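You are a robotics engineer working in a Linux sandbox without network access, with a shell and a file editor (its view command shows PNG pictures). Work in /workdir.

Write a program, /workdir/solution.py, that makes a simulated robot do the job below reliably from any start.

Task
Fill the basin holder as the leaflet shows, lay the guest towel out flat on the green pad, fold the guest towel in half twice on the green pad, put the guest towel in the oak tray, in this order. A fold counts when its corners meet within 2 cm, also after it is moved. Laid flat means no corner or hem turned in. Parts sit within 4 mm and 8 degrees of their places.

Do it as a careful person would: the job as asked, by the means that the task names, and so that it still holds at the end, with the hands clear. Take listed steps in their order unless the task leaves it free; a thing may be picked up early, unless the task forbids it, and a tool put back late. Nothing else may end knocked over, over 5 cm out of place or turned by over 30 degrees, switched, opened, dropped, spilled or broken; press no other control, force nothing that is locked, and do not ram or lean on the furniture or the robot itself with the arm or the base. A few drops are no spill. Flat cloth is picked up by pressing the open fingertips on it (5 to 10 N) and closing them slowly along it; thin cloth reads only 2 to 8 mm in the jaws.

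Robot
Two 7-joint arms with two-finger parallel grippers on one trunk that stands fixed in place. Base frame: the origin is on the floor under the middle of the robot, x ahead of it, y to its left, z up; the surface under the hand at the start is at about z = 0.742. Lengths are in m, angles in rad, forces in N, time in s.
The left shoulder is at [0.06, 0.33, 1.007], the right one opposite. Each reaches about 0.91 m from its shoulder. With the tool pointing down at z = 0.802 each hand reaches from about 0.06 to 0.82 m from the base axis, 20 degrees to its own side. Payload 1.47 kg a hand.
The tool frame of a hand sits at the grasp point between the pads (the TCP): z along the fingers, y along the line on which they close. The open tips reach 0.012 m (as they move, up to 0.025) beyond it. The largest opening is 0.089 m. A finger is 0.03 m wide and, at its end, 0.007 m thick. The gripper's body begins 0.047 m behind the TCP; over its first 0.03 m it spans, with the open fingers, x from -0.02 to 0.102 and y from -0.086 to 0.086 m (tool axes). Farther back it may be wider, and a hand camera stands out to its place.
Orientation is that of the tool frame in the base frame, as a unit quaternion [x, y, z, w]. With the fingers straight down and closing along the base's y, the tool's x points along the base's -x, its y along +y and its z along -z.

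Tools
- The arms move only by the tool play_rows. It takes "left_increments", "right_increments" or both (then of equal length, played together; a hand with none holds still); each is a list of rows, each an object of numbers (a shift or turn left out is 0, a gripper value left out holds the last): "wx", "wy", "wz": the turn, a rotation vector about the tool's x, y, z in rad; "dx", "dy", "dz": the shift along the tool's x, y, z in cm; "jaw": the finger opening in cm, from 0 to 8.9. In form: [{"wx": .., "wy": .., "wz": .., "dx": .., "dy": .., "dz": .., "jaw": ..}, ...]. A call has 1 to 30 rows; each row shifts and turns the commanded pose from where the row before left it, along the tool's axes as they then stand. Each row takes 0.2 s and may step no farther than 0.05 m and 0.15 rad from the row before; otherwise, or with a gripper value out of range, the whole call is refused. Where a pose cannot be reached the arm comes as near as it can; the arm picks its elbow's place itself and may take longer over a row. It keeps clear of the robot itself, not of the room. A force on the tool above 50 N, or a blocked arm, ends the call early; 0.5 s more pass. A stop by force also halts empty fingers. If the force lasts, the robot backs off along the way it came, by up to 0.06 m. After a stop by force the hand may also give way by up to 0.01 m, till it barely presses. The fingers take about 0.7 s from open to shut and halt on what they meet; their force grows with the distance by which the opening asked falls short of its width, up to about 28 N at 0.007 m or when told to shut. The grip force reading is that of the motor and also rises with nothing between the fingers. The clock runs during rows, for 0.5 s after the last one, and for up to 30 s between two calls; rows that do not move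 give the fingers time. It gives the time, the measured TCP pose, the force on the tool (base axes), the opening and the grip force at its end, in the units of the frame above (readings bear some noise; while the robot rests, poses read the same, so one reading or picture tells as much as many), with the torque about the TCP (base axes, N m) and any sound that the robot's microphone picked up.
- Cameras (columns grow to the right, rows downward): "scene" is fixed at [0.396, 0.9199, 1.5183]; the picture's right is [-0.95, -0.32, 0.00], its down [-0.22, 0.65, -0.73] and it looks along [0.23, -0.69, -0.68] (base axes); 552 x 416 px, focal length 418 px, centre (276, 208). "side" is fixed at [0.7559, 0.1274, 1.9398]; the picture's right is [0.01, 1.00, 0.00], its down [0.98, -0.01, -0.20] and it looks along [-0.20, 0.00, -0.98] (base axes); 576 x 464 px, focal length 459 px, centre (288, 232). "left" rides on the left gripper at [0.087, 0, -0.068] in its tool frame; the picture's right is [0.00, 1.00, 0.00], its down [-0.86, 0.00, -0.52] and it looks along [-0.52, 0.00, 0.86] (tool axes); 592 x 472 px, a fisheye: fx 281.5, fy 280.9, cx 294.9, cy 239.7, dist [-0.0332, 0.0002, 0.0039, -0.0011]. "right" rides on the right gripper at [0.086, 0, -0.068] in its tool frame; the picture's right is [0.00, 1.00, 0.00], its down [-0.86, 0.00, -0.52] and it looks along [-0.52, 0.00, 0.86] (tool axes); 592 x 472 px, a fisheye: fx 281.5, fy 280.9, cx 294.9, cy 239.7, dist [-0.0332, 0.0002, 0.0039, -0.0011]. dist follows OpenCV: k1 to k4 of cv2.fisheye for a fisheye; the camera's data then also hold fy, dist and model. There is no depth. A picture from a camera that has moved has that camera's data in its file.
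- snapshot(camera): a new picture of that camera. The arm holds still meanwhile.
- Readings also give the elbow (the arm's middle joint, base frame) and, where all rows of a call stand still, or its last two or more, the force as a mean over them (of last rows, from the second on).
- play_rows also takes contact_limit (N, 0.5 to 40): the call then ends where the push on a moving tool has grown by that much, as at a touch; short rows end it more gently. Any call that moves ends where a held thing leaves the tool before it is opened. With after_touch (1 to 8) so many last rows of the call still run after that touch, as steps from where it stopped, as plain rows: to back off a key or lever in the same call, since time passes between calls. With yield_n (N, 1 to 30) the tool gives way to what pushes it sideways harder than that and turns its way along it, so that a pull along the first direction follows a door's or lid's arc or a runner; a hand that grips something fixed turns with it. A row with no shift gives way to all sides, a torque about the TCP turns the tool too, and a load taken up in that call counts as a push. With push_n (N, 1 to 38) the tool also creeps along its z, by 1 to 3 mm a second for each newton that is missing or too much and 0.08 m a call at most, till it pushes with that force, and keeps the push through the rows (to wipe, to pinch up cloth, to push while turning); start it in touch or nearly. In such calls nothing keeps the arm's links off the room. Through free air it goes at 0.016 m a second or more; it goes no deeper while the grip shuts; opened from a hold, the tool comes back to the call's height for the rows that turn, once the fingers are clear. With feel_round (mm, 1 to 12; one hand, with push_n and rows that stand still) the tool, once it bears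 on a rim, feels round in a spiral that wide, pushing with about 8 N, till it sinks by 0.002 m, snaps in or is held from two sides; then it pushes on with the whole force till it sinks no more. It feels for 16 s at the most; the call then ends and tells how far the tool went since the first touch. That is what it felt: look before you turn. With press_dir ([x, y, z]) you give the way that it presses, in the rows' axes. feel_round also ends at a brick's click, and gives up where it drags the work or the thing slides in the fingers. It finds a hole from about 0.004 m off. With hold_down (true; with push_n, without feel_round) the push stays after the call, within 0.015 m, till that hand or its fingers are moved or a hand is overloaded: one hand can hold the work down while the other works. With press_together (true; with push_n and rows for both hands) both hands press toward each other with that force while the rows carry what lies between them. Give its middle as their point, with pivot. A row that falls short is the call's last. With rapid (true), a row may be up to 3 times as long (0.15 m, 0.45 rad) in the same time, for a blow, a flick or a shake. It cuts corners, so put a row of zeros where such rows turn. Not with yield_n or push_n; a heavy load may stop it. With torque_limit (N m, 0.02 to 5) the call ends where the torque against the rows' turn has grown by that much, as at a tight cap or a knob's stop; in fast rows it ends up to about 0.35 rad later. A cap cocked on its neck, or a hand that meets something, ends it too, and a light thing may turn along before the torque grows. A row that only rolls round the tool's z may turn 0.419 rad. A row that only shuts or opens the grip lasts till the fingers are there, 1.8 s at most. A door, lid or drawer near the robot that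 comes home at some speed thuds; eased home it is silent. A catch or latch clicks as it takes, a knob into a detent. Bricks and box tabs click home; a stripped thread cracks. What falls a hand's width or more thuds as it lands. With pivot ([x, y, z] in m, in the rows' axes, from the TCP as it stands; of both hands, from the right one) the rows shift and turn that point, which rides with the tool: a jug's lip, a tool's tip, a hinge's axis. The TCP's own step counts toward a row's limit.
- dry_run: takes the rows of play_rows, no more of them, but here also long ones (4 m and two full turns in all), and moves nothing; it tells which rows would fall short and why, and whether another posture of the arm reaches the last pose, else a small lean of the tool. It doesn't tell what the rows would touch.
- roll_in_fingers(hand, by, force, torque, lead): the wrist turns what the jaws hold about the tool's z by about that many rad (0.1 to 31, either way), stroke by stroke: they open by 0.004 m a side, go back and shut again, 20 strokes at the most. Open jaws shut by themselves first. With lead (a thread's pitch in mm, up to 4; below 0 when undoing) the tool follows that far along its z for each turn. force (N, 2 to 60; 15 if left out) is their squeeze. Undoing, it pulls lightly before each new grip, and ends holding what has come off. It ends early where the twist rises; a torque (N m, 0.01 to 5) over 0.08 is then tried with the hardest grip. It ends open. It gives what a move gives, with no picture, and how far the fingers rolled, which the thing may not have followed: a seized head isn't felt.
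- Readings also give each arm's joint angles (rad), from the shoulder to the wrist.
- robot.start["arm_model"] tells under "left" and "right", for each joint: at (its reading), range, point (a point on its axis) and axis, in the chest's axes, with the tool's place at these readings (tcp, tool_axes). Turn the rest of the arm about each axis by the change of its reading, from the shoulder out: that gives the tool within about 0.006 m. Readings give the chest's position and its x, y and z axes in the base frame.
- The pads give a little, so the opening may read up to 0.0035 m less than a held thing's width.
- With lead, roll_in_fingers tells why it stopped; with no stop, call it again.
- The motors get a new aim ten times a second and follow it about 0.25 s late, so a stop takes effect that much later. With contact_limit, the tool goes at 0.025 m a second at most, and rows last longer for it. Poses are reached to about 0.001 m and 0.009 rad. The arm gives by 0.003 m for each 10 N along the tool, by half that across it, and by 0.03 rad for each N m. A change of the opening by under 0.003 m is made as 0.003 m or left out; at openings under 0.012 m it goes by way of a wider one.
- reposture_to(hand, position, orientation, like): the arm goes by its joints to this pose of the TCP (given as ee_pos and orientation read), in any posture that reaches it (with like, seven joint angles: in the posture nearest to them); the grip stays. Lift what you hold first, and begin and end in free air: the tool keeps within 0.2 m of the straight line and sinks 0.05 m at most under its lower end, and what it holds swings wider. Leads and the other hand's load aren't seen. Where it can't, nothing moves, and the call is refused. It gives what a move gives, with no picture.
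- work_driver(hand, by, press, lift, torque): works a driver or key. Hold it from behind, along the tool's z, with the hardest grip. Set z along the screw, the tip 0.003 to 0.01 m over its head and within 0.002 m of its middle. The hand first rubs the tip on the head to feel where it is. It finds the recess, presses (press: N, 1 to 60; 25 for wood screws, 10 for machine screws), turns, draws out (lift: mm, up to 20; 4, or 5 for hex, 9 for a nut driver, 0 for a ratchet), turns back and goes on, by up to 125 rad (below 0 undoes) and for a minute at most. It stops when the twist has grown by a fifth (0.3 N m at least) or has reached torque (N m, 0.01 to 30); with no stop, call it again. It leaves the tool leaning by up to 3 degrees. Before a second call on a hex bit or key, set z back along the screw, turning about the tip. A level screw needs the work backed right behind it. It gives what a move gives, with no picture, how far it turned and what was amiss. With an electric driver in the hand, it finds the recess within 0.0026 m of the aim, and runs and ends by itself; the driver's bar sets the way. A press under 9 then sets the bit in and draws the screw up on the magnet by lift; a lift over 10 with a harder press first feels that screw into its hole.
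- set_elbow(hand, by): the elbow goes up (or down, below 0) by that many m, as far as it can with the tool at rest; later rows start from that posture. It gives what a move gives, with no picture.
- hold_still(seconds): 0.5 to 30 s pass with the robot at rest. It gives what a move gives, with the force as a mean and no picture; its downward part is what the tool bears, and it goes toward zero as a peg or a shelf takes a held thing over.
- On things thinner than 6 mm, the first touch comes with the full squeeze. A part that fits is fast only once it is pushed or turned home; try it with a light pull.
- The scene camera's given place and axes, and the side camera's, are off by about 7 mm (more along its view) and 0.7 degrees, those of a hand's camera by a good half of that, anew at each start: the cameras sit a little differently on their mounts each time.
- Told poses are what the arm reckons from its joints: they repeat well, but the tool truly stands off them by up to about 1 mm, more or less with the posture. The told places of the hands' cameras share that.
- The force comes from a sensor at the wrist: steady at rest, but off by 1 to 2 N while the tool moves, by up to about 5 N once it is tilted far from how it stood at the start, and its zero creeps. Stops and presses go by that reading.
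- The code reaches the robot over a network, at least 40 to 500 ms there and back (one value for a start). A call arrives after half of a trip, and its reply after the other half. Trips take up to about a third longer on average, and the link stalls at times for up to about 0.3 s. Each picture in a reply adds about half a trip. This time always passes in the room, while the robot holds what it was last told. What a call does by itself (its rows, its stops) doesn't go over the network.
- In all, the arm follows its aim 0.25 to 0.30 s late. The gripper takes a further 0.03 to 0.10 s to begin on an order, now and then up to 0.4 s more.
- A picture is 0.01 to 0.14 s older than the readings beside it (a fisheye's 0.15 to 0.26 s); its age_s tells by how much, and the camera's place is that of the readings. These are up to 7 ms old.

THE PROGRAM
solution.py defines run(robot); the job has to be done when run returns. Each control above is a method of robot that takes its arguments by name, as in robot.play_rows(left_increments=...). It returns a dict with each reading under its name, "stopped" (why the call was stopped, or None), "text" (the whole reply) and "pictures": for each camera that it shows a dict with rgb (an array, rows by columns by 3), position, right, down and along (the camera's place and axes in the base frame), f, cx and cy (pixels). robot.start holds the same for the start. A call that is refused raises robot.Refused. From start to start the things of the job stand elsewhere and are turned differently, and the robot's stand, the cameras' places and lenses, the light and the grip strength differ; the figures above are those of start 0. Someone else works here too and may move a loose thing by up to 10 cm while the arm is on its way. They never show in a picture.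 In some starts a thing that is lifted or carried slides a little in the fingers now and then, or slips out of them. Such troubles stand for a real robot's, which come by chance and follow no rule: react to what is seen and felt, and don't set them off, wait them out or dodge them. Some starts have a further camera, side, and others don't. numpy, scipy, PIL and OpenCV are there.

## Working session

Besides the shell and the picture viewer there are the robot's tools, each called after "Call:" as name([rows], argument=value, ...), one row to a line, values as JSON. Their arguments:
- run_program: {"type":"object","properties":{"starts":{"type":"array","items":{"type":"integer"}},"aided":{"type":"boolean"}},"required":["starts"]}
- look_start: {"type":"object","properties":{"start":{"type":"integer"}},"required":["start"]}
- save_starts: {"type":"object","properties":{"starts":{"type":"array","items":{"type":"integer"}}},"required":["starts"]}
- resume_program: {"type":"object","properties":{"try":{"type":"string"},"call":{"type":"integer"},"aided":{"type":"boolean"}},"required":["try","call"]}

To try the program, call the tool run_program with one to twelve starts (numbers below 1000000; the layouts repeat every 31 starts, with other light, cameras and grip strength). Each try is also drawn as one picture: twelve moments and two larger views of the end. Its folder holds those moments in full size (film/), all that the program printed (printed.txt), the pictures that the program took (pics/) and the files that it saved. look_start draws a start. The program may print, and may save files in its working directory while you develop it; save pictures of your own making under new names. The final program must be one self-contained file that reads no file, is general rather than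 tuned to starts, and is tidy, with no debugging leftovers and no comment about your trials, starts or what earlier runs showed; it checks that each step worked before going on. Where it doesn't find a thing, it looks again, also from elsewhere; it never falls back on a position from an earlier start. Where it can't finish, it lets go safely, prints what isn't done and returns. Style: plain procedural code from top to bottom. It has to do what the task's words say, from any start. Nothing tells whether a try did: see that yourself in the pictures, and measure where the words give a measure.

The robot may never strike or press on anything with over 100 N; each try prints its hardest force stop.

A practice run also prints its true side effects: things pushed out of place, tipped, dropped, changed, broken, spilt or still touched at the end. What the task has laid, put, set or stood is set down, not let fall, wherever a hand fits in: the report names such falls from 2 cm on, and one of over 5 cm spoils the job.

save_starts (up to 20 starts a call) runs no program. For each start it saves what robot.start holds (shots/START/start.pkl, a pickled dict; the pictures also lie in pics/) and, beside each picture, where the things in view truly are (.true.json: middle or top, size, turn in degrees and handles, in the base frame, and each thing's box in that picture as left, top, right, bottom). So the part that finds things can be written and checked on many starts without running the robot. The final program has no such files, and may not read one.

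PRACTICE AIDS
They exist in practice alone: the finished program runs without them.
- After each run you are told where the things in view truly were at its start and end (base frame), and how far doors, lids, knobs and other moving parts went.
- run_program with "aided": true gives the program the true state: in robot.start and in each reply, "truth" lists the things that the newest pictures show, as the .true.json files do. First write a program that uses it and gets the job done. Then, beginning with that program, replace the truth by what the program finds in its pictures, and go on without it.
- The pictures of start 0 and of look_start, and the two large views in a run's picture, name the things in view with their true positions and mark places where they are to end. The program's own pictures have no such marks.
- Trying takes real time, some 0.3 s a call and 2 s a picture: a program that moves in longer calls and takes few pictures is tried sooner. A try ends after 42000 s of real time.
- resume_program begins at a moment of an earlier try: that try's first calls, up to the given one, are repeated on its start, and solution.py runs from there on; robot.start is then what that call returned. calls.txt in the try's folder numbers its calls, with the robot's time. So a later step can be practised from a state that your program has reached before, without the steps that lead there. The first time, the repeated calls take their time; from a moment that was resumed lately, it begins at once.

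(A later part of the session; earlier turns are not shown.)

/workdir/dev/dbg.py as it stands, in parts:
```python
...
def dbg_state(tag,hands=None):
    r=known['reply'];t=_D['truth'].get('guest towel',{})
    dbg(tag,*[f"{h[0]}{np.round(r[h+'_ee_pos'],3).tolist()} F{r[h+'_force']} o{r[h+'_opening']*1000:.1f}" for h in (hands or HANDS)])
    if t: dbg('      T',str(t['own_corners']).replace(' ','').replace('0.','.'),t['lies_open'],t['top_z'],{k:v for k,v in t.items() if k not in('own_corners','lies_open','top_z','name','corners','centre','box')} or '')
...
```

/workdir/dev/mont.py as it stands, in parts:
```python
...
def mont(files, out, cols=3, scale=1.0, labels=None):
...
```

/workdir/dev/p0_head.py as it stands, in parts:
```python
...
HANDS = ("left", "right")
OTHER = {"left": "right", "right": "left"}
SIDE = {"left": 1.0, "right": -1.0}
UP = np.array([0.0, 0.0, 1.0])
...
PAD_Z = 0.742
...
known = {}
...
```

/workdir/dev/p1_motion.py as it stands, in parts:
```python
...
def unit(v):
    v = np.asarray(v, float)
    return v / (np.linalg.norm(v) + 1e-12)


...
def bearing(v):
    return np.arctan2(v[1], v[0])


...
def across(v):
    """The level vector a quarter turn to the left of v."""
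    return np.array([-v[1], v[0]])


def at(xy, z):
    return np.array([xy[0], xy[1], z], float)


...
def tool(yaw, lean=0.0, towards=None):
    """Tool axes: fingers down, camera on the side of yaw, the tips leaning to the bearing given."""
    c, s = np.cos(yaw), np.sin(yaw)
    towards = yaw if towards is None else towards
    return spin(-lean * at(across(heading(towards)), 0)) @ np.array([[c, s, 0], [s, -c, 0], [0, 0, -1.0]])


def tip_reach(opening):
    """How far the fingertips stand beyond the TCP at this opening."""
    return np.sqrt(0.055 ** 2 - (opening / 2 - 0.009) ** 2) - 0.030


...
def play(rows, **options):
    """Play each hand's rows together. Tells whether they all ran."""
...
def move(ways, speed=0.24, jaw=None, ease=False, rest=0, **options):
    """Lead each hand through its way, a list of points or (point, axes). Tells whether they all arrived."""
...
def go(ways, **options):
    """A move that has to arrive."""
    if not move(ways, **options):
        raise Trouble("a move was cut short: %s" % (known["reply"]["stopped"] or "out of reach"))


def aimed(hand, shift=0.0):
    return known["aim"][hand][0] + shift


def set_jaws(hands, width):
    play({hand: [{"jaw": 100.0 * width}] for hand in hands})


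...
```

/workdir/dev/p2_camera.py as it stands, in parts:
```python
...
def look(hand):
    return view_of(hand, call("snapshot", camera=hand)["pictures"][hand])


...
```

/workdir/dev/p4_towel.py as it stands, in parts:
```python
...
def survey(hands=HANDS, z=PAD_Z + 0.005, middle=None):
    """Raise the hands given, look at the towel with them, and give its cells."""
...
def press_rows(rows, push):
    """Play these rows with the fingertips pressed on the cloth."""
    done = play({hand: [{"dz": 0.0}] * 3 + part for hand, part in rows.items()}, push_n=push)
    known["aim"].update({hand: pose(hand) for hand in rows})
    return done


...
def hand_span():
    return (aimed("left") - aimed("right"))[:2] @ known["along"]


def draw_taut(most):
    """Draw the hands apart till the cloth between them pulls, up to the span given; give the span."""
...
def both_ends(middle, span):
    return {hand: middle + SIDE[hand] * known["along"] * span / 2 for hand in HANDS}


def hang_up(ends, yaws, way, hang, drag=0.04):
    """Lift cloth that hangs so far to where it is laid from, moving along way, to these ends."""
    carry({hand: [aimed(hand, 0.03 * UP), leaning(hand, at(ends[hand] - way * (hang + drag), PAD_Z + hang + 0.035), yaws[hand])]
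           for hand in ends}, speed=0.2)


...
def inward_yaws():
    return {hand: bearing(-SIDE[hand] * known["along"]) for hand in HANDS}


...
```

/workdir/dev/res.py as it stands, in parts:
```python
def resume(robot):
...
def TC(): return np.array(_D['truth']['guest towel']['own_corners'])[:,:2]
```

```bash
cd /workdir; cat dev/p4_towel.py
```

```text
# ---------------------------------------------------------------- seeing the towel

CELL = 0.002
CELLS = np.moveaxis(np.mgrid[0.2:1.1:CELL, -0.75:0.5:CELL], 0, -1)


def towel_colour(view):
    strength = view["red"] + view["blue"]
    core = ndimage.binary_opening(view["free"] & (strength > 0.72) & (view["blue"] > 0.3), iterations=2)
    return ndimage.binary_propagation(core, mask=view["free"] & (strength > 0.5) & (view["blue"] > 0.2))


def towel_cells(views, z):
    """The cells of the table's map at the height z that are towel in a view and bare in none."""
    cloth, bare = np.zeros(CELLS.shape[:2], bool), np.zeros(CELLS.shape[:2], bool)
    for view in views:
        pixels, mask = project(view, on_z(CELLS, z)), towel_colour(view)
        cloth |= sample(mask, pixels) > 0.5
        bare |= sample(view["free"] & ~mask & (view["light"] > 4.0), pixels) > 0.5
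    return ndimage.binary_fill_holes(largest(ndimage.binary_opening(cloth & ~bare, iterations=1)))


def lookout(hand, middle):
    """The pose from which this hand's camera sees the table round middle."""
    yaw = -SIDE[hand] * np.pi / 2
    return at(middle + [0, SIDE[hand] * 0.21], 0.98), tool(yaw, 0.42)


def survey(hands=HANDS, z=PAD_Z + 0.005, middle=None):
    """Raise the hands given, look at the towel with them, and give its cells."""
    middle = known["spot"] if middle is None else middle
    ways = {hand: [at(aimed(hand), max(aimed(hand)[2], 0.88)), lookout(hand, middle)] for hand in hands}
    go(ways, jaw=0.088, rest=1)
    cells = towel_cells([look(hand) for hand in hands], z)
    dbg_map(cells)  #DBG
    if cells.sum() * CELL ** 2 < 0.008:
        raise Trouble("the towel is not in view")
    return cells


def outline_of(cells):
    """The outline of these cells, anticlockwise, as points one cell apart."""
    line = max(cv2.findContours(cells.astype(np.uint8), cv2.RETR_EXTERNAL, cv2.CHAIN_APPROX_NONE)[0], key=len)[:, 0]
    line = ndimage.gaussian_filter1d(CELLS[line[:, 1], line[:, 0]], 1.2, axis=0, mode="wrap")
    if cv2.contourArea(line.astype(np.float32), oriented=True) < 0:
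        line = line[::-1]
    run = np.r_[0, np.cumsum(np.linalg.norm(np.diff(line, axis=0), axis=1))]
    return np.stack([np.interp(np.arange(0, run[-1], CELL), run, line[:, k]) for k in (0, 1)], -1)


def tips_of(cells):
    """The outline's corners: each one's place, its angle, and the ways and straight lengths of its two edges."""
    line = outline_of(cells)
    forth, back = np.roll(line, -10, 0) - line, np.roll(line, 10, 0) - line
    angles = (bearing(back.T) - bearing(forth.T)) % (2 * np.pi)
    tips = []
    for index in np.flatnonzero((angles < 2.35) & (angles == ndimage.minimum_filter1d(angles, 17, mode="wrap"))):
        tip, feet = {"place": line[index]}, []
        for name, sense in (("forth", 1), ("back", -1)):
            edge = line[(index + sense * np.arange(3, 100)) % len(line)]
            tip[name] = unit(edge[12:20].mean(0) - edge[:6].mean(0))
            off = np.abs((edge - edge[:20].mean(0)) @ across(tip[name])) > 0.004 + 0.25 * CELL * np.arange(len(edge))
            tip[name + "_length"] = CELL * (3 + np.argmax(np.r_[off, True]))
            feet.append(edge[:6].mean(0) @ across(tip[name]) - sense * CELL / 2)
        meeting = np.linalg.lstsq([across(tip["forth"]), across(tip["back"])], feet, rcond=None)[0]
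        if np.linalg.norm(meeting - tip["place"]) < 0.01:
            tip["place"] = meeting
        tip["angle"] = (bearing(tip["back"]) - bearing(tip["forth"])) % (2 * np.pi)
        tip["inward"] = heading(bearing(tip["forth"]) + tip["angle"] / 2)
        tips.append(tip)
    return tips


def squareness(tip):
    """From 0 to 1: how much a tip looks like a corner of the cloth."""
    return np.exp(-((tip["angle"] - np.pi / 2) / 0.5) ** 2) * min(1, min(tip["forth_length"], tip["back_length"]) / 0.05)


def rectangle_of(cells):
    """The middle, the way of the long side (leftward), the two lengths, and the share that the cells fill."""
    middle, size, degrees = cv2.minAreaRect(outline_of(cells).astype(np.float32))
    way = heading(np.radians(degrees + (90 if size[0] < size[1] else 0)))
    return np.array(middle), way * np.sign(way[1]), max(size), min(size), cells.sum() * CELL ** 2 / np.prod(size)


def pinch_place(cells, tip, yaw, width):
    """The place nearest to a tip where both fingertips stand on the cloth."""
    near = np.linalg.norm(CELLS - tip["place"], axis=-1) < 0.09
    places = CELLS[near & cells]
    feet = np.array([a * heading(yaw) + b * across(heading(yaw))
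                     for a in (-0.013, 0, 0.013) for b in (-width / 2 - 0.006, 0, width / 2 + 0.006)])
    index = np.rint((places[:, None] + feet - CELLS[0, 0]) / CELL).astype(int)
    index = np.clip(index, 0, np.array(cells.shape) - 1)
    misses = (~cells[index[..., 0], index[..., 1]]).sum(1)
    return places[np.argmin(0.012 * misses + np.linalg.norm(places - tip["place"], axis=1))]


# ---------------------------------------------------------------- handling cloth

PINCH = 0.06
LOW = PAD_Z + 0.047


def holds_cloth(hand):
    return 0.0012 < opening(hand) < 0.04


def standing(hand, place, yaw, width, z):
    """The pose whose fingertips stand at this place; beyond the upright reach it leans outward."""
    for lean in np.arange(0, 1.1, 0.05):
        axes = tool(yaw, lean) if lean == 0 else tool(outward(hand, place), lean)
        point = at(place, z) - tip_reach(width) * axes[:, 2] + 0.014 * axes[:, 0] * min(1, lean / 0.1)
        if in_reach(hand, point, axes):
            return point, axes
    raise Trouble("the towel is out of reach")


def stand_on(grips, width, z):
    """Bring the fingertips down to just over the cloth at each hand's (place, yaw)."""
    poses = {hand: standing(hand, place, yaw, width, z) for hand, (place, yaw) in grips.items()}
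    go({hand: [(at(point, max(point[2] + 0.02, min(aimed(hand)[2], 0.86))), axes), (point + 0.015 * UP, axes), point]
        for hand, (point, axes) in poses.items()}, jaw=width)


def press_rows(rows, push):
    """Play these rows with the fingertips pressed on the cloth."""
    done = play({hand: [{"dz": 0.0}] * 3 + part for hand, part in rows.items()}, push_n=push)
    known["aim"].update({hand: pose(hand) for hand in rows})
    return done


def pinch(grips, width=PINCH, z=PAD_Z + 0.02):
    """Press the open fingertips on the cloth at each hand's (place, yaw) and close them slowly."""
    for wider in (0.0, 0.01, 0.02):
        start = min(width + wider, 0.088)
        stand_on(grips, start, z)
        dbg_state("above", list(grips))  #DBG
        widths = list(np.arange(start, 0.013, -V["step"])[1:]) + [0.0]
        rows = [{"jaw": 100.0 * w, "dx": 0.06 * (-1) ** k} for k, w in enumerate(widths)] + [{"dz": 0.0}] * 2
        press_rows({hand: rows for hand in grips}, V["push"])
        dbg_state("shut", list(grips))  #DBG
        move({hand: [aimed(hand, 0.025 * UP)] for hand in grips}, speed=0.1)
        grips = {hand: grip for hand, grip in grips.items() if not holds_cloth(hand)}
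        if not grips:
            return
        dbg("MISSED", list(grips))  #DBG
    raise Trouble("a pinch caught no cloth")


def carry(ways, **options):
    """A move with the towel in these hands."""
    go(ways, **options)
    if not all(holds_cloth(hand) for hand in ways):
        raise Trouble("the towel slipped out of the fingers")


def hand_span():
    return (aimed("left") - aimed("right"))[:2] @ known["along"]


def draw_taut(most):
    """Draw the hands apart till the cloth between them pulls, up to the span given; give the span."""
    along = at(known["along"], 0)
    if not move({hand: [aimed(hand, SIDE[hand] * along * (most - hand_span()) / 2)] for hand in HANDS}, speed=0.025, contact_limit=2.5):
        dbg_state("taut")  #DBG
    if not all(holds_cloth(hand) for hand in HANDS):
        raise Trouble("the towel slipped out of the fingers")
    return hand_span()


def both_ends(middle, span):
    return {hand: middle + SIDE[hand] * known["along"] * span / 2 for hand in HANDS}


def hang_up(ends, yaws, way, hang, drag=0.04):
    """Lift cloth that hangs so far to where it is laid from, moving along way, to these ends."""
    carry({hand: [aimed(hand, 0.03 * UP), leaning(hand, at(ends[hand] - way * (hang + drag), PAD_Z + hang + 0.035), yaws[hand])]
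           for hand in ends}, speed=0.2)


def lay_down(ends, yaws, way, z=LOW, tilt=0.0):
    """Lower the hanging cloth along a slope, so that it trails behind the hands."""
    ways = {}
    for hand, end in ends.items():
        ways[hand] = [leaning(hand, at(end - 0.03 * way, z + 0.014), yaws[hand]), leaning(hand, at(end, z), yaws[hand])]
        if tilt:
            ways[hand] = [(point, tool(yaws[hand], tilt, bearing(-way))) for point, _ in ways[hand]]
    carry(ways, speed=0.16)


def release(hands, way, width=0.03):
    """Open the fingers so that the trailing one stays put, and lift them off."""
    go({hand: [aimed(hand, at(way * width / 2, 0))] for hand in hands}, jaw=width, speed=0.04)
    dbg_state("opened")  #DBG
    go({hand: [aimed(hand, at(0.01 * way, 0.05))] for hand in hands}, speed=0.12)


def let_go():
    """Put down whatever cloth the hands hold, and open them."""
    known["aim"] = {hand: pose(hand) for hand in HANDS}
    high = [hand for hand in HANDS if holds_cloth(hand) and aimed(hand)[2] > 0.83]
    if high:
        ends = both_ends(known["spot"] + 0.1 * across(known["along"]), 0.26)
        move({hand: [leaning(hand, at(ends[hand], 0.82), bearing(known["aim"][hand][1][:, 0]))] for hand in high}, speed=0.15)
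    set_jaws(HANDS, 0.05)


# ---------------------------------------------------------------- laying the towel flat

def inward_yaws():
    return {hand: bearing(-SIDE[hand] * known["along"]) for hand in HANDS}


def lay_long_edge(yaws, insets, span, sense):
    """Hang the towel by the long edge in the hands and lay it on its spot, away from the robot if sense is 1."""
    way = -sense * across(known["along"])
    inset = np.mean([insets[hand][1] for hand in HANDS])
    middle = known["spot"] + way * (TOWEL_SHORT / 2 - inset - 0.03) + known["along"] * (insets["right"][0] - insets["left"][0]) / 2
    full = TOWEL_LONG - insets["left"][0] - insets["right"][0]
    hang_up(both_ends(middle, min(span, full - 0.025)), yaws, way, TOWEL_SHORT - inset)
    span = draw_taut(full + 0.015)
    dbg_state("hung %.3f of %.3f" % (span, full))  #DBG
    lay_down(both_ends(middle, span - 0.003), yaws, way)
    dbg_state("laid")  #DBG
    release(HANDS, way)


def pinch_tip(hand, cells, tip):
    """Pinch a tip with the jaws closing along its middle line; give how far from the tip the hold is."""
    yaw = easy_yaw(hand, tip["place"], bearing(across(tip["inward"])))
    yaw = bearing(standing(hand, tip["place"] + 0.045 * tip["inward"], yaw, PINCH, PAD_Z)[1][:, 0])
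    place = pinch_place(cells, tip, yaw, PINCH)
    dbg("tip", tip["place"], tip["angle"], place, yaw)  #DBG
    pinch({hand: (place, yaw)})
    return np.linalg.norm(place - tip["place"])


def edge_grip(cells, tip, edge):
    """The (place, yaw) for pinching a corner with the pleat along this edge, and its insets along and across it."""
    place = pinch_place(cells, tip, bearing(edge), PINCH)
    return (place, bearing(edge)), ((place - tip["place"]) @ edge, abs((place - tip["place"]) @ across(edge)))


def shake_out(cells):
    """Open a heap: hang it by a tip, then by its diagonal, then by a long edge."""
    spot, along, far = known["spot"], known["along"], -across(known["along"])
    diagonal = np.hypot(TOWEL_LONG, TOWEL_SHORT)
    middle = CELLS[cells].mean(0)
    tips = [tip for tip in tips_of(cells) if np.linalg.norm(tip["place"] - shoulder("right")[:2]) < 0.89]
    if not tips:
        raise Trouble("no tip of the towel is in reach")
    tip = max(tips, key=lambda tip: np.linalg.norm(tip["place"] - middle) + 0.04 * squareness(tip) - 0.03 * tip["angle"]
              - 0.25 * (tip["place"] - middle) @ along)
    go({"left": [(at(spot + 0.36 * along - 0.1 * far, 1.02), tool(-np.pi / 2))]})
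    right_inset = pinch_tip("right", cells, tip)

    # Hung by any point, the towel's lowest point is a corner; it is drawn out as the tail of a strip.
    yaws = {hand: bearing(far) for hand in HANDS}
    line, top = spot - 0.03 * far, PAD_Z + diagonal - right_inset + 0.03
    carry({"right": [aimed("right", 0.06 * UP), leaning("right", at(line + 0.08 * along, top - 0.1), yaws["right"]),
                     leaning("right", at(line + 0.1 * along, top), yaws["right"])]}, speed=0.2, rest=2)
    dbg_state("up")  #DBG
    carry({"right": [leaning("right", at(line - 0.37 * along, 0.92), yaws["right"])]}, speed=0.17)
    dbg_state("strip")  #DBG
    cells = survey(["left"], middle=line - 0.07 * along)
    tip = max(tips_of(cells), key=lambda tip: (tip["place"] - line) @ along + 0.03 * squareness(tip))
    left_inset = pinch_tip("left", cells, tip)

    # Laid down by the diagonal, the towel shows its other two corners.
    full = diagonal - right_inset - left_inset
    left_end = spot - 0.12 * far + 0.14 * along
    hang_up(both_ends(left_end - along * full / 2, full - 0.07), yaws, -far, TOWEL_LONG * TOWEL_SHORT / diagonal)
    span = draw_taut(full + 0.01)
    dbg_state("diagonal %.3f of %.3f" % (span, full))  #DBG
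    ends = both_ends(left_end - along * span / 2, span - 0.003)
    lay_down(ends, yaws, -far, 0.81)
    dbg_state("W")  #DBG
    set_jaws(["right"], 0.03)
    cells = survey(["right"], middle=spot - 0.02 * along)
    tips = [tip for tip in tips_of(cells) if (left_end - tip["place"]) @ along > 0.2 and (tip["place"] - left_end) @ far > 0.08]
    if not tips:
        raise Trouble("the towel shows no side corner")
    tip = max(tips, key=lambda tip: (tip["place"] - left_end) @ far + 0.05 * squareness(tip))
    grip, insets = edge_grip(cells, tip, tip["forth"])
    dbg("side", tip["place"], tip["angle"], grip)  #DBG
    pinch({"right": grip})
    lay_long_edge({"left": V["yaw"], "right": inward_yaws()["right"]}, {"left": (0.7 * left_inset,) * 2, "right": insets}, TOWEL_LONG, 1)
    return 1


def long_edge(cells, last_sense):
    """The left and right tip of the long edge to take up next and the sense to lay it in, or None."""
    best, best_score = None, 0.2
    tips = tips_of(cells)
    for first in tips:
        for second in tips:
            chord = second["place"] - first["place"]
            length, way = np.linalg.norm(chord), unit(chord)
            if not 0.3 < length < TOWEL_LONG + 0.025 or abs(way @ known["along"]) < 0.7:
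                continue
            if ((CELLS[cells] - first["place"]) @ across(way) < -0.06).mean() > 0.02:
                continue
            sense = int(np.sign(way @ known["along"]))
            score = np.sqrt(squareness(first) * squareness(second)) * (length / TOWEL_LONG) ** 2
            score *= max(0, min(first["forth"] @ way, -second["back"] @ way)) * (0.6 if sense == last_sense else 1)
            if score > best_score:
                best, best_score = (({"right": first, "left": second} if sense > 0 else {"left": first, "right": second}), sense), score
    dbg("long edge", best_score, best and (best[1], [(t["place"], round(t["angle"], 2)) for t in best[0].values()]))  #DBG
    return best


def lay_again(cells, tips, sense):
    """Pinch both corners of a long edge and lay the towel anew."""
    grips, insets = {}, {}
    for hand, tip in tips.items():
        grips[hand], insets[hand] = edge_grip(cells, tip, tip["back"] if SIDE[hand] == sense else tip["forth"])
    pinch(grips)
    lay_long_edge(inward_yaws(), insets, hand_span(), sense)


def corners_of(cells):
    """The outline's points nearest to its rectangle's corners, by hand and by sense (1 for the far ones)."""
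    middle, along, long, short, _ = rectangle_of(cells)
    line = np.r_[outline_of(cells), [tip["place"] for tip in tips_of(cells)]]
    return {(hand, sense): line[np.argmax((line - middle) @ (SIDE[hand] * along - sense * across(along)))]
            for hand in HANDS for sense in (1, -1)}


def stroke(strokes):
    """Draw the closed fingertips over the cloth, for each hand from a place by a shift."""
    yaws = inward_yaws()
    stand_on({hand: (place, yaws[hand]) for hand, (place, _) in strokes.items()}, 0.0, PAD_Z + 0.02)
    count = int(np.ceil(max(np.linalg.norm(shift) for _, shift in strokes.values()) / 0.006))
    press_rows({hand: [dict(zip(("dx", "dy", "dz"), (100 * known["aim"][hand][1].T @ at(shift / count, 0)).tolist()))] * count
                for hand, (_, shift) in strokes.items()}, V["stroke"])
    dbg_state("stroked")  #DBG


def is_flat(cells):
    _, _, long, short, fill = rectangle_of(cells)
    dbg("rectangle", *rectangle_of(cells), cells.sum() * CELL ** 2)  #DBG
    return long > TOWEL_LONG - 0.012 and short > TOWEL_SHORT - 0.012 and fill > 0.97


def fold_lengthwise(cells):
    """Lift the towel by its middle line, so that the halves hang together, and lay it down again."""
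    corners, yaws, along = corners_of(cells), inward_yaws(), known["along"]
    grips = {}
    for hand in HANDS:
        edge = SIDE[hand] * across(unit(corners[hand, -1] - corners[hand, 1]))
        grips[hand] = (corners[hand, 1] + corners[hand, -1]) / 2 + 0.017 * edge, bearing(edge)
    pinch(grips)
    way = across(along)
    middle = known["spot"] + 0.05 * way
    hang_up(both_ends(middle, hand_span()), yaws, way, TOWEL_SHORT / 2, 0.03)
    dbg_state("hung")  #DBG
    lay_down(both_ends(middle, hand_span()), yaws, way, tilt=V["tilt"])
    dbg_state("laid")  #DBG
    release(HANDS, way)
```

```bash
cd /workdir; cat dev/e5.py dev/e4.py dev/dbg.py dev/build.sh dev/mkres.py dev/lg.sh dev/maps.sh
```

```text
V=dict(step=0.0032,push=7.0)
def edge_pinch(grips,push=7.0,sweep=0.5):
    """hand -> (edge point, inward, yaw, width, thick)"""
    ways={};rows={}
    n=int(max(g[3] for g in grips.values())/0.004)
    for h,(e,inw,yaw,w,th) in grips.items():
        tilt=np.arcsin(th/w); axes=tool(yaw,tilt,bearing(inw))
        p=at(e+inw*(w/2*np.cos(tilt)-0.005),PAD_Z+th/2)-tip_reach(w)*axes[:,2]
        ways[h]=[(at(p,0.85),axes),(p+0.02*UP,axes),p+0.008*UP]
        d=100*axes.T@at(inw*sweep*w/n,0)
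        rows[h]=[dict(dx=float(d[0]),dy=float(d[1]),jaw=float(100*x) if x>0.012 else 0.0) for x in np.linspace(w,0,n+1)[1:]]+[{'dz':0.0}]*2
        set_jaws([h],w)
    go(ways); press_rows(rows,push); dbg_state('shut',list(grips))
    for h in grips: look(h)
    move({h:[aimed(h,0.04*UP)] for h in grips},speed=0.1); dbg_state('lifted',list(grips))
    for h in grips: look(h)
def near_grips(wl,wr):
    C=TC(); yaws=inward_yaws(); g={}
    for h,a,b,o,w in (('left',0,1,3,wl),('right',3,2,0,wr)):
        e=unit(C[o]-C[a]); inw=across(e)*SIDE[h]
        g[h]=(C[a]+0.018*e,inw,bearing(e),w,0.005)
    return g
def run(robot):
    resume(robot); cells=survey(); X=np.array([1.0,0]); yaws=inward_yaws()
    edge_pinch(near_grips(0.04,0.06))
    sp=hand_span(); mid=np.array([0.42,-0.1])
    go({h:[(at(p+0.06*X,0.86),tool(yaws[h])),(at(p-0.015*X,0.79),tool(yaws[h])),at(p-0.02*X,0.776)] for h,p in both_ends(mid,sp).items()},speed=0.12); dbg_state('laid')
    release(HANDS,-X); survey()
    C=TC()
    edge_pinch(near_grips(0.05,0.035),sweep=0.0)
    ways={}
    for h,k in (('left',1),('right',2)):
        p0=aimed(h)[:2]; p1=C[k]-SIDE[h]*0.018*known['along']; ways[h]=[]
        for f,z,t in ((0.25,0.85,0.0),(0.5,0.875,0.3),(0.75,0.85,0.7),(0.93,0.80,0.87),(1.0,0.787,0.87)):
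            ways[h].append((at(p0+f*(p1-p0),z),tool(yaws[h],t,np.pi)))
    go(ways,speed=0.12); dbg_state('over')
    for h in HANDS: look(h)
    go({h:[aimed(h,[0.001,0,0.005])] for h in HANDS},jaw=0.02,rest=3); dbg_state('open')
    for h in HANDS: look(h)
    go({h:[aimed(h,-0.04*known['aim'][h][1][:,2])] for h in HANDS},speed=0.08); dbg_state('out')
    survey()
V={}
def run(robot):
    wake(robot)
    rng=np.random.default_rng(int(abs(robot.start['left_ee_pos'][0])*1e4))
    V.update(step=rng.choice([0.0032,0.006]),push=float(rng.choice([6,9])),yaw=rng.choice([0,0,-1.57]),stroke=float(rng.choice([3,6])),tilt=rng.choice([0,0.5]))
    dbg('V',V)
    if "truth" in robot.start: _D['truth'].update({t['name']:t for t in robot.start['truth']})
    find_pad()
    dbg('pad',known['pad'],_D['truth'].get('green pad'))
    known["along"]=pad_axes()[:,1]
    known["spot"]=pad_point(max(-0.06,0.57-known["pad"][0]),-0.01)
    sense=0;n=0;ok=False
    try:
      for attempt in range(4):
        try:
            cells=survey(); is_flat(cells)
            if n>=1 and cells.sum()*CELL**2>0.097: ok=True; break
            if attempt==3: break
            edge=long_edge(cells,sense)
            if edge:
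                sense=edge[1]; lay_again(cells,*edge); n+=1
            else: sense=shake_out(cells)
        except Trouble as e:
            dbg('TROUBLE',e); dbg_state('trouble'); let_go()
      if ok:
        c=corners_of(cells); way=-sense*across(known['along'])
        stroke({h:(c[h,sense]-0.012*way-SIDE[h]*0.02*known['along'],0.035*way+SIDE[h]*0.008*known['along']) for h in HANDS})
        cells=survey(); is_flat(cells)
        fold_lengthwise(cells)
        is_flat(survey())
    except Trouble as e: dbg('TROUBLE',e)
import time as _time, pickle as _pickle
_D={'t0':_time.time(),'n':0,'truth':{}}
def dbg(*a):
    np.set_printoptions(precision=3,suppress=True,linewidth=200)
    with open('log.txt','a') as f: print(f"[{known['reply']['time']:.0f}/{_time.time()-_D['t0']:.0f} c{_D['n']}]",*a,file=f)
def dbg_reply(control,r):
    _D['n']+=1
    if 'truth' in r: _D['truth'].update({t['name']:t for t in r['truth']})
    for line in r['text'].split('\n'):
        if not line.startswith(('time','left_','right_','chest','left joints','right joints','taken','stops so far')): dbg('   !',control,line[:150])
def dbg_state(tag,hands=None):
    r=known['reply'];t=_D['truth'].get('guest towel',{})
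    dbg(tag,*[f"{h[0]}{np.round(r[h+'_ee_pos'],3).tolist()} F{r[h+'_force']} o{r[h+'_opening']*1000:.1f}" for h in (hands or HANDS)])
    if t: dbg('      T',str(t['own_corners']).replace(' ','').replace('0.','.'),t['lies_open'],t['top_z'],{k:v for k,v in t.items() if k not in('own_corners','lies_open','top_z','name','corners','centre','box')} or '')
def dbg_image(tag,im):
    cv2.imwrite(f"d{_D['n']:03d}_{tag}.png",np.ascontiguousarray(np.clip(im,0,255).astype(np.uint8)[...,::-1]))
def dbg_dump(tag,obj):
    _pickle.dump(obj,open(f"d{_D['n']:03d}_{tag}.pkl",'wb'))


def dbg_map(cells):
    im=np.zeros(cells.shape+(3,),np.uint8); im[cells]=(170,100,190)
    px=lambda p:(int(round((p[1]-CELLS[0,0,1])/CELL)),int(round((p[0]-CELLS[0,0,0])/CELL)))
    cv2.polylines(im,[np.array([px(pad_point(a*PAD_HALF[0],b*PAD_HALF[1])) for a,b in((1,1),(1,-1),(-1,-1),(-1,1))])],True,(0,160,0),1)
    if cells.sum()>500:
        for t in tips_of(cells): cv2.circle(im,px(t['place']),3,(255,255,0),-1)
    for c in _D['truth'].get('guest towel',{}).get('own_corners',[]): cv2.circle(im,px(c),6,(0,255,255),1)
    dbg_image('map',im[::-1,::-1][70:420,60:560]); dbg_state('seen',[]) 
#!/bin/bash
# usage: build.sh [final] files...
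cd /workdir
if [ "$1" = final ]; then shift; cat dev/p0_head.py "$@" | grep -v '#DBG' > solution.py
else cat dev/p0_head.py dev/dbg.py "$@" > solution.py; fi
python3 -m py_compile solution.py && wc -l solution.py
# mkres.py run start -> dev/res.py : state for a resumed program
import sys,re,pickle,numpy as np
run,s=sys.argv[1],int(sys.argv[2])
log=open(f'/workdir/runs/{run}/log.txt').read()
v=np.array(eval(re.findall(r'calibrated (\[[^\]]*\])',log)[-1]))/1000
st=pickle.load(open(f'/workdir/shots/{s if s<40 else 0}/start.pkl','rb'))
m={h:{k:np.array(x).tolist() for k,x in st['arm_model'][h].items()} for h in('left','right')}
open('/workdir/dev/res.py','w').write(f'''
def resume(robot):
    r=robot.hold_still(seconds=0.5); r['arm_model']={m!r}
    class R: start=r
    wake(R); known['robot']=robot
    v=np.array({v.tolist()}); known['pad']=v[:3]; known['mount']={{'left':v[3:9],'right':v[9:15]}}
    if 'truth' in r: _D['truth'].update({{t['name']:t for t in r['truth']}})
    known["along"]=pad_axes()[:,1]
    known["spot"]=pad_point(max(-0.06,0.57-known["pad"][0]),-0.01)
    dbg('pad',known['pad']); dbg('calibrated',(v*1000).tolist())
def TC(): return np.array(_D['truth']['guest towel']['own_corners'])[:,:2]
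''')
#!/bin/bash
# lg.sh rundir [from] [to]: compact log
python3 - "$@" <<'P'
import sys,re
L=open(f'/workdir/runs/{sys.argv[1]}/log.txt').read().split('\n')
a=int(sys.argv[2]) if len(sys.argv)>2 else 0; b=int(sys.argv[3]) if len(sys.argv)>3 else 9999
skip=False;out=[]
for l in L:
    m=re.match(r'\[(\d+)/(\d+) c(\d+)\] (.*)',l)
    if not m:
        if l and out and not skip: out[-1]+=' '+l.strip()[:150]
        continue
    if not a<=int(m[3])<=b: skip=True; continue
    t=m[4].replace('np.float64','').replace('array','').replace(', ',',').replace('0.','.')
    t=re.sub(r'(\.\d{3})\d+',r'\1',t)
    if t.strip().startswith('T '):
        if not skip: out[-1]+=' '+t.strip()
        continue
    skip=t.startswith(('above','opened')) 
    if t.startswith('seen'): t='seen'
    if not skip: out.append(f'{m[1]}s c{m[3]} '+t.strip()[:170])
print('\n'.join(out))
P
#!/bin/bash
# maps.sh run [scale] [pattern]: one row per start
python3 - "$@" <<'P'
import sys,glob,cv2,numpy as np
sys.path.insert(0,'/workdir/dev')
from mont import mont
run=sys.argv[1]; sc=float(sys.argv[2]) if len(sys.argv)>2 else .5; pat=sys.argv[3] if len(sys.argv)>3 else 'map'
ds=sorted(glob.glob(f'/workdir/runs/{run}*'),key=lambda d:int(d.split('start')[-1].split('_')[0]))
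rows=[sorted(glob.glob(d+f'/**/d*_{pat}.png',recursive=True)) for d in ds]
n=min(max(map(len,rows)),int(sys.argv[4]) if len(sys.argv)>4 else 10)
fs=[];ls=[]
for d,r in zip(ds,rows):
    r=r[-n:] if len(r)>n else r
    for i in range(n):
        fs.append((cv2.imread(r[i])[30:320,:440] if pat=='map' else r[i]) if i<len(r) else np.zeros((10,10,3),np.uint8)); ls.append(d.split('start')[-1]+' '+r[i].split('/')[-1][:4] if i<len(r) else '')
mont(fs,'/workdir/v/a.png',n,sc,ls)
P
```

```bash
cd /workdir; cat dev/mont.py dev/rect.py dev/common.py dev/res.py | cut -c1-400; ls runs; ls runs/009_start25/pics | head -50; dev/lg.sh 009_start25
```

```text
import sys, cv2, numpy as np
def mont(files, out, cols=3, scale=1.0, labels=None):
    ims=[]
    for i,f in enumerate(files):
        im=cv2.imread(f) if isinstance(f,str) else f
        if im is None: im=np.zeros((100,100,3),np.uint8)
        im=cv2.resize(im,None,fx=scale,fy=scale,interpolation=cv2.INTER_AREA if scale<1 else cv2.INTER_CUBIC)
        lab=labels[i] if labels else (f[-34:] if isinstance(f,str) else str(i))
        cv2.putText(im,str(lab),(4,14),0,0.45,(0,0,255),1)
        ims.append(im)
    h=max(i.shape[0] for i in ims); w=max(i.shape[1] for i in ims)
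    rows=(len(ims)+cols-1)//cols
    M=np.zeros((rows*h,cols*w,3),np.uint8)
    for k,im in enumerate(ims):
        M[k//cols*h:k//cols*h+im.shape[0],k%cols*w:k%cols*w+im.shape[1]]=im
    cv2.imwrite(out,M)
if __name__=='__main__':
    mont(sys.argv[4:],sys.argv[1],int(sys.argv[2]),float(sys.argv[3]))
import sys,glob,re; sys.path.insert(0,'/workdir/dev')
from common import *
from mont import mont
def pics(run): return sorted(f for f in glob.glob(f'/workdir/runs/{run}/pics/*.png') if f.endswith(('left.png','right.png')) and '000_' not in f)
def padof(run):
    m=re.search(r'pad \[([^\]]*)\]',open(f'/workdir/runs/{run}/log.txt').read()); return np.array(m[1].split(),float)[:2]
def rect(fs,pad,cell=0.0012,z=.747,box=(.2,-.25,.27,-.33)):
    g=np.moveaxis(np.mgrid[pad[0]+box[0]:pad[0]+box[1]:-cell,pad[1]+box[2]:pad[1]+box[3]:-cell],0,-1); P=np.concatenate([g,np.full(g.shape[:2]+(1,),z)],-1)
    out=None;best=None
    for f in fs:
        c=load_pic(f); im=cv2.remap(c['rgb'],project(c,P).astype(np.float32),None,cv2.INTER_CUBIC); d=np.linalg.norm(P-c['position'],axis=-1)+10*(im.max(-1)<8)
        if out is None: out,best=im,d
        else: out=np.where((d<best)[...,None],im,out); best=np.minimum(d,best)
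    return np.clip((out[...,::-1].astype(float)-40)*1.5,0,255).astype(np.uint8)
def surveys(run):
    """groups of pictures taken together"""
    G=[];last=-9
    for f in pics(run):
        n=int(f.split('/')[-1][:3])
        if n==last+1 and f.endswith('right.png') and G[-1][-1].endswith('left.png'): G[-1].append(f)
        else: G.append([f])
        last=n
    return G
if __name__=='__main__':
    # rect.py cols cell run:index ...
    ims=[];ls=[]
    for a in sys.argv[3:]:
        run,i=a.split(':'); run=run.replace('_','_start',1) if 'start' not in run else run
        ims.append(rect(surveys(run)[int(i)],padof(run),float(sys.argv[2]))); ls.append(a)
    mont(ims,'/workdir/v/a.png',int(sys.argv[1]),1,ls)
import json,glob,pickle,numpy as np,cv2
def load_pic(path):
    d=json.load(open(path[:-4]+'.json'))
    for k in ('position','right','down','along','dist'):
        if k in d: d[k]=np.array(d[k],float)
    d['rgb']=cv2.imread(path)[:,:,::-1].copy()
    return d
def truth(s):
    T={}
    for f in glob.glob(f'/workdir/shots/{s}/pics/*.true.json'):
        for t in json.load(open(f))['things']: T[t['name']]=t
    return T
def start(s): return pickle.load(open(f'/workdir/shots/{s}/start.pkl','rb'))
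def project(c,P):
    P=np.asarray(P,float)-c['position']
    x,y,z=P@c['right'],P@c['down'],P@c['along']
    if c.get('model')=='fisheye':
        r=np.hypot(x,y)+1e-12;th=np.arctan2(r,z);k=c['dist']
        td=th*(1+k[0]*th**2+k[1]*th**4+k[2]*th**6+k[3]*th**8)
        return np.stack([c['cx']+c['f']*td*x/r,c['cy']+c['fy']*td*y/r],-1)
    return np.stack([c['cx']+c['f']*x/z,c['cy']+c['f']*y/z],-1)
def save(p,rgb): cv2.imwrite(p,np.ascontiguousarray(rgb[:,:,::-1]))

def resume(robot):
    r=robot.hold_still(seconds=0.5); r['arm_model']={'left': {'at': [-0.95766, -0.26913, 0.13334, 2.08689, 0.03613, 1.32174, 2.30418], 'range': [[-3.05433, 3.05433], [-2.02458, 2.05949], [-3.05433, 3.05433], [-0.05236, 3.15905], [-3.05433, 3.05433], [-1.65806, 3.10669], [-3.05433, 3.05433]], 'point': [[0.06, 0.33, 0.0], [0.06, 0.33, 0.0], [0.0152, 0.2663, 0.2825], [0.0498, 0.3033, 0.2963], [0.2867
    class R: start=r
    wake(R); known['robot']=robot
    v=np.array([0.527, -0.1003, 0.0050999999999999995, 0.0026, -0.0144, -0.0063, -0.026699999999999998, 0.0023, -0.0024, 0.0094, -0.0057, -0.0001, -0.020399999999999998, -0.004, -0.0043, 2.0579]); known['pad']=v[:3]; known['mount']={'left':v[3:9],'right':v[9:15]}
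    if 'truth' in r: _D['truth'].update({t['name']:t for t in r['truth']})
    known["along"]=pad_axes()[:,1]
    known["spot"]=pad_point(max(-0.06,0.57-known["pad"][0]),-0.01)
    dbg('pad',known['pad']); dbg('calibrated',(v*1000).tolist())
def TC(): return np.array(_D['truth']['guest towel']['own_corners'])[:,:2]
003_start0
004_start0
004_start1
004_start3
005_start0
005_start17
006_start1
006_start13
006_start15
006_start16
006_start19
006_start2
006_start26
006_start3
007_start13
007_start16
007_start2
007_start26
008_start1
008_start13
008_start15
008_start16
008_start19
008_start2
008_start21
008_start25
008_start26
008_start29
008_start3
008_start8
009_start25
063_right.json
063_right.png
066_left.json
066_left.png
067_right.json
067_right.png
074_left.json
074_left.png
075_right.json
075_right.png
077_left.json
077_left.png
078_right.json
078_right.png
084_left.json
084_left.png
085_right.json
085_right.png
092_left.json
092_left.png
093_right.json
093_right.png
095_left.json
095_left.png
096_right.json
096_right.png
117s c0 pad [ .527 -.1    .005]
117s c0 calibrated [527.0,-10.3,5.1,2.6,-14.4,-6.3,-26.7,2.3,-2.4,9.4,-5.7,-.1,-2.4,-4.0,-4.3,2057.9]
118s c3 seen T [[.432,.134,.746],[.668,.109,.745],[.669,-.313,.746],[.412,-.295,.746]] .95 .764
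129s c7 shut l[.463,.114,.77] F[-4.0,.2,5.9] o4.8 r[.466,-.279,.77] F[-4.7,.2,6.6] o14.5 T [[.465,.132,.744],[.668,.109,.745],[.669,-.313,.745],[.461,-.298,.747]] .82 .775
132s c10 lifted l[.463,.115,.808] F[-.7,-.1,-.8] o4.8 r[.467,-.28,.809] F[.1,.2,.0] o12.4 T [[.466,.133,.783],[.668,.109,.745],[.669,-.313,.745],[.459,-.294,.768]] .81 .803
135s c13 laid l[.4,.097,.774] F[-.4,-.1,-.3] o4.8 r[.402,-.296,.774] F[1.1,.4,1.0] o11.5 T [[.399,.116,.749],[.645,.103,.745],[.612,-.331,.745],[.4,-.311,.744]] .91 .773
140s c18 seen T [[.387,.115,.745],[.644,.103,.745],[.61,-.331,.745],[.398,-.31,.745]] .91 .777
156s c22 shut l[.413,.098,.772] F[4.1,2.2,8.9] o6.1 r[.407,-.291,.773] F[-3.1,-1.5,7.9] o8.0 T [[.412,.115,.755],[.643,.103,.745],[.61,-.331,.745],[.393,-.306,.744]] .9 .772
158s c25 lifted l[.408,.097,.806] F[-.3,-.4,-.5] o5.3 r[.409,-.292,.812] F[.0,.1,.0] o3.6 T [[.408,.115,.789],[.631,.104,.745],[.61,-.331,.745],[.397,-.301,.745]] .85 .806
162s c28 ! play_rows left hand out of reach,approached as far as the arm can: row 9 (row 9: the arm is stretched; short by .022 m and .087 rad)
```

View /workdir/start0/pics/000_scene.png

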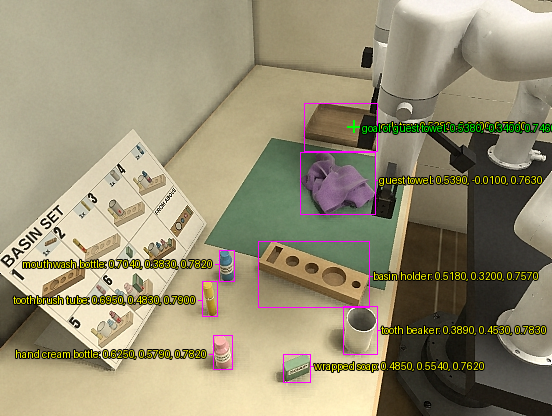

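```bash
cd /workdir; python3 - <<'P'
import sys; sys.path.insert(0,'dev')
from mont import mont
import cv2
fs=[f'runs/009_start25/pics/{n}.png' for n in ('074_left','077_left','075_right','078_right','092_left','095_left','093_right','096_right')]
ims=[cv2.imread(f)[150:420,130:460] for f in fs]
mont(ims,'v/a.png',4,1.1,[f[-13:] for f in fs])
P
```

```text
(no output)
```

View /workdir/v/a.png

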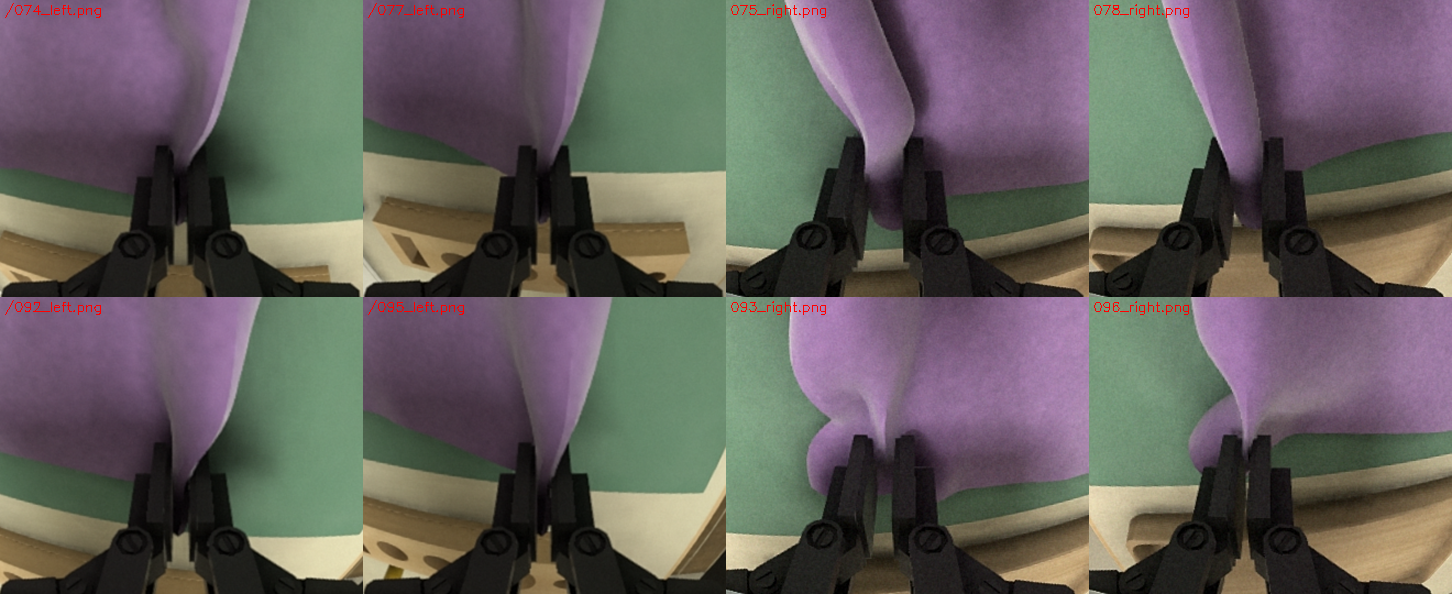

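```bash
cd /workdir; cat > dev/e6lib.py <<'P'
V=dict(step=0.0032,push=7.0)
def edge_pinch(grips,push=7.0,sweep=0.5,pics=False):
    """hand -> (edge point, inward, yaw, width, thick)"""
    ways={};rows={}
    n=int(max(g[3] for g in grips.values())/0.004)
    for h,(e,inw,yaw,w,th) in grips.items():
        tilt=np.arcsin(th/w); axes=tool(yaw,tilt,bearing(inw))
        p=at(e+inw*(w/2*np.cos(tilt)-0.005),PAD_Z+th/2)-tip_reach(w)*axes[:,2]
        ways[h]=[(at(p,0.85),axes),(p+0.02*UP,axes),p+0.008*UP]
        d=100*axes.T@at(inw*sweep*w/n,0)
        rows[h]=[dict(dx=float(d[0]),dy=float(d[1]),jaw=float(100*x) if x>0.012 else 0.0) for x in np.linspace(w,0,n+1)[1:]]+[{'dz':0.0}]*2
    play({h:[{'jaw':100*g[3]}] for h,g in grips.items()})
    go(ways); press_rows(rows,push); dbg_state('shut',list(grips))
    move({h:[aimed(h,0.03*UP)] for h in grips},speed=0.1); dbg_state('lifted',list(grips))
    if pics:
        for h in grips: look(h)
def edge_grips(C,far,wl,wr,th=0.005):
    """C: dict (hand,sense)->corner"""
    g={}
    for h,w in (('left',wl),('right',wr)):
        e=unit(C[OTHER[h],far]-C[h,far]); inw=across(e)*SIDE[h]*-far
        g[h]=(C[h,far]+0.018*e,inw,bearing(e),w,th)
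    return g
def true_corners():
    C=TC(); m=C.mean(0)
    return {(h,s):C[np.argmax((C-m)@[s,SIDE[h]])] for h in HANDS for s in (1,-1)}
def sweep_release(hands,way,pics=False,reach=0.045):
    set_jaws(hands,0.022); dbg_state('open1',hands)
    if pics:
        for h in hands: look(h)
    go({h:[aimed(h,at(way*0.02,0))] for h in hands},jaw=0.06,speed=0.05); dbg_state('open2',hands)
    if pics:
        for h in hands: look(h)
    go({h:[aimed(h,at(way*reach,0.0)),aimed(h,at(way*(reach+0.01),0.04))] for h in hands},speed=0.08); dbg_state('swept',hands)
P
cat > dev/e6.py <<'P'
def run(robot):
    resume(robot); X=np.array([1.0,0]); yaws=inward_yaws(); known['along']=np.array([0,1.0])
    go({h:[aimed(h,0.05*UP)] for h in HANDS}); survey()
    edge_pinch(edge_grips(true_corners(),1,0.045,0.045),pics=True)
    mid=np.array([0.43+0.04,-0.1]); sp=hand_span()
    hang_up(both_ends(mid,sp-0.01),yaws,-X,0.23,0.04); sp=draw_taut(0.41); dbg_state('hung')
    gap={'left':0.006,'right':0.014}
    go({h:[(at(p+0.03*X,PAD_Z+0.03+0.04),tool(yaws[h])),at(p,PAD_Z+0.006+0.024+gap[h])] for h,p in both_ends(mid,sp-0.003).items()},speed=0.14); dbg_state('laid')
    sweep_release(HANDS,-X,True); survey()
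    C=true_corners()
    edge_pinch(edge_grips(C,1,0.045,0.045),pics=True)
    ways={}
    for h in HANDS:
        p0=aimed(h)[:2]; p1=C[h,-1]-SIDE[h]*0.018*known['along']+0.04*X
        L=np.linalg.norm(p1-p0)
        ways[h]=[(at((p0+p1)/2,PAD_Z+0.024+L/2+0.005),tool(yaws[h])),at(p1+0.025*X,PAD_Z+0.024+0.012+0.025),at(p1,PAD_Z+0.024+0.012+0.010)]
    go(ways,speed=0.12); dbg_state('over')
    sweep_release(HANDS,-X,True); survey()
P
dev/build.sh dev/p1_motion.py dev/p2_camera.py dev/p4_towel.py dev/res.py dev/e6lib.py dev/e6.py
```

```text
888 solution.py
```

Call:
resume_program(try="008_start25", call=48, aided=true)

```text
start 25: the program ran to its end; ended at 172 s after 41 calls; force stops 0; side effects: none; picture: runs/010_start25/film.png
truly, at the start (base frame, m): basin holder middle [0.493, 0.244, 0.755], turned -1.0 degrees; toothbrush tube middle [0.569, 0.31, 0.79], turned -70.0 degrees; tooth beaker middle [0.372, 0.418, 0.783], turned -104.0 degrees; mouthwash bottle middle [0.668, 0.228, 0.782], turned 60.0 degrees; hand cream bottle middle [0.411, 0.319, 0.782], turned -98.0 degrees; wrapped soap middle [0.803, 0.098, 0.762], turned -52.0 degrees; guest towel middle [0.484, -0.116, 0.764], its own corners [[0.38, -0.168, 0.745], [0.47, -0.193, 0.753], [0.604, -0.22, 0.745], [0.404, -0.141, 0.803]], 26% lying open; green pad top [0.528, -0.1, 0.742], turned -90.0 degrees; towel tray top [0.488, -0.49, 0.746], turned -90.0 degrees
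truly, at the end (base frame, m): basin holder middle [0.493, 0.244, 0.755], turned -1.0 degrees; toothbrush tube middle [0.569, 0.31, 0.79], turned -70.0 degrees; tooth beaker middle [0.372, 0.418, 0.783], turned -104.0 degrees; mouthwash bottle middle [0.668, 0.228, 0.782], turned 60.0 degrees; hand cream bottle middle [0.411, 0.319, 0.782], turned -98.0 degrees; wrapped soap middle [0.803, 0.098, 0.762], turned -52.0 degrees; guest towel middle [0.487, -0.096, 0.749], its own corners [[0.417, 0.116, 0.757], [0.416, 0.115, 0.751], [0.431, -0.312, 0.752], [0.418, -0.306, 0.769]], 50% lying open; green pad top [0.528, -0.1, 0.742], turned -90.0 degrees; towel tray top [0.488, -0.49, 0.746], turned -90.0 degrees; oak tray middle [0.488, -0.49, 0.754], turned -90.0 degrees
```

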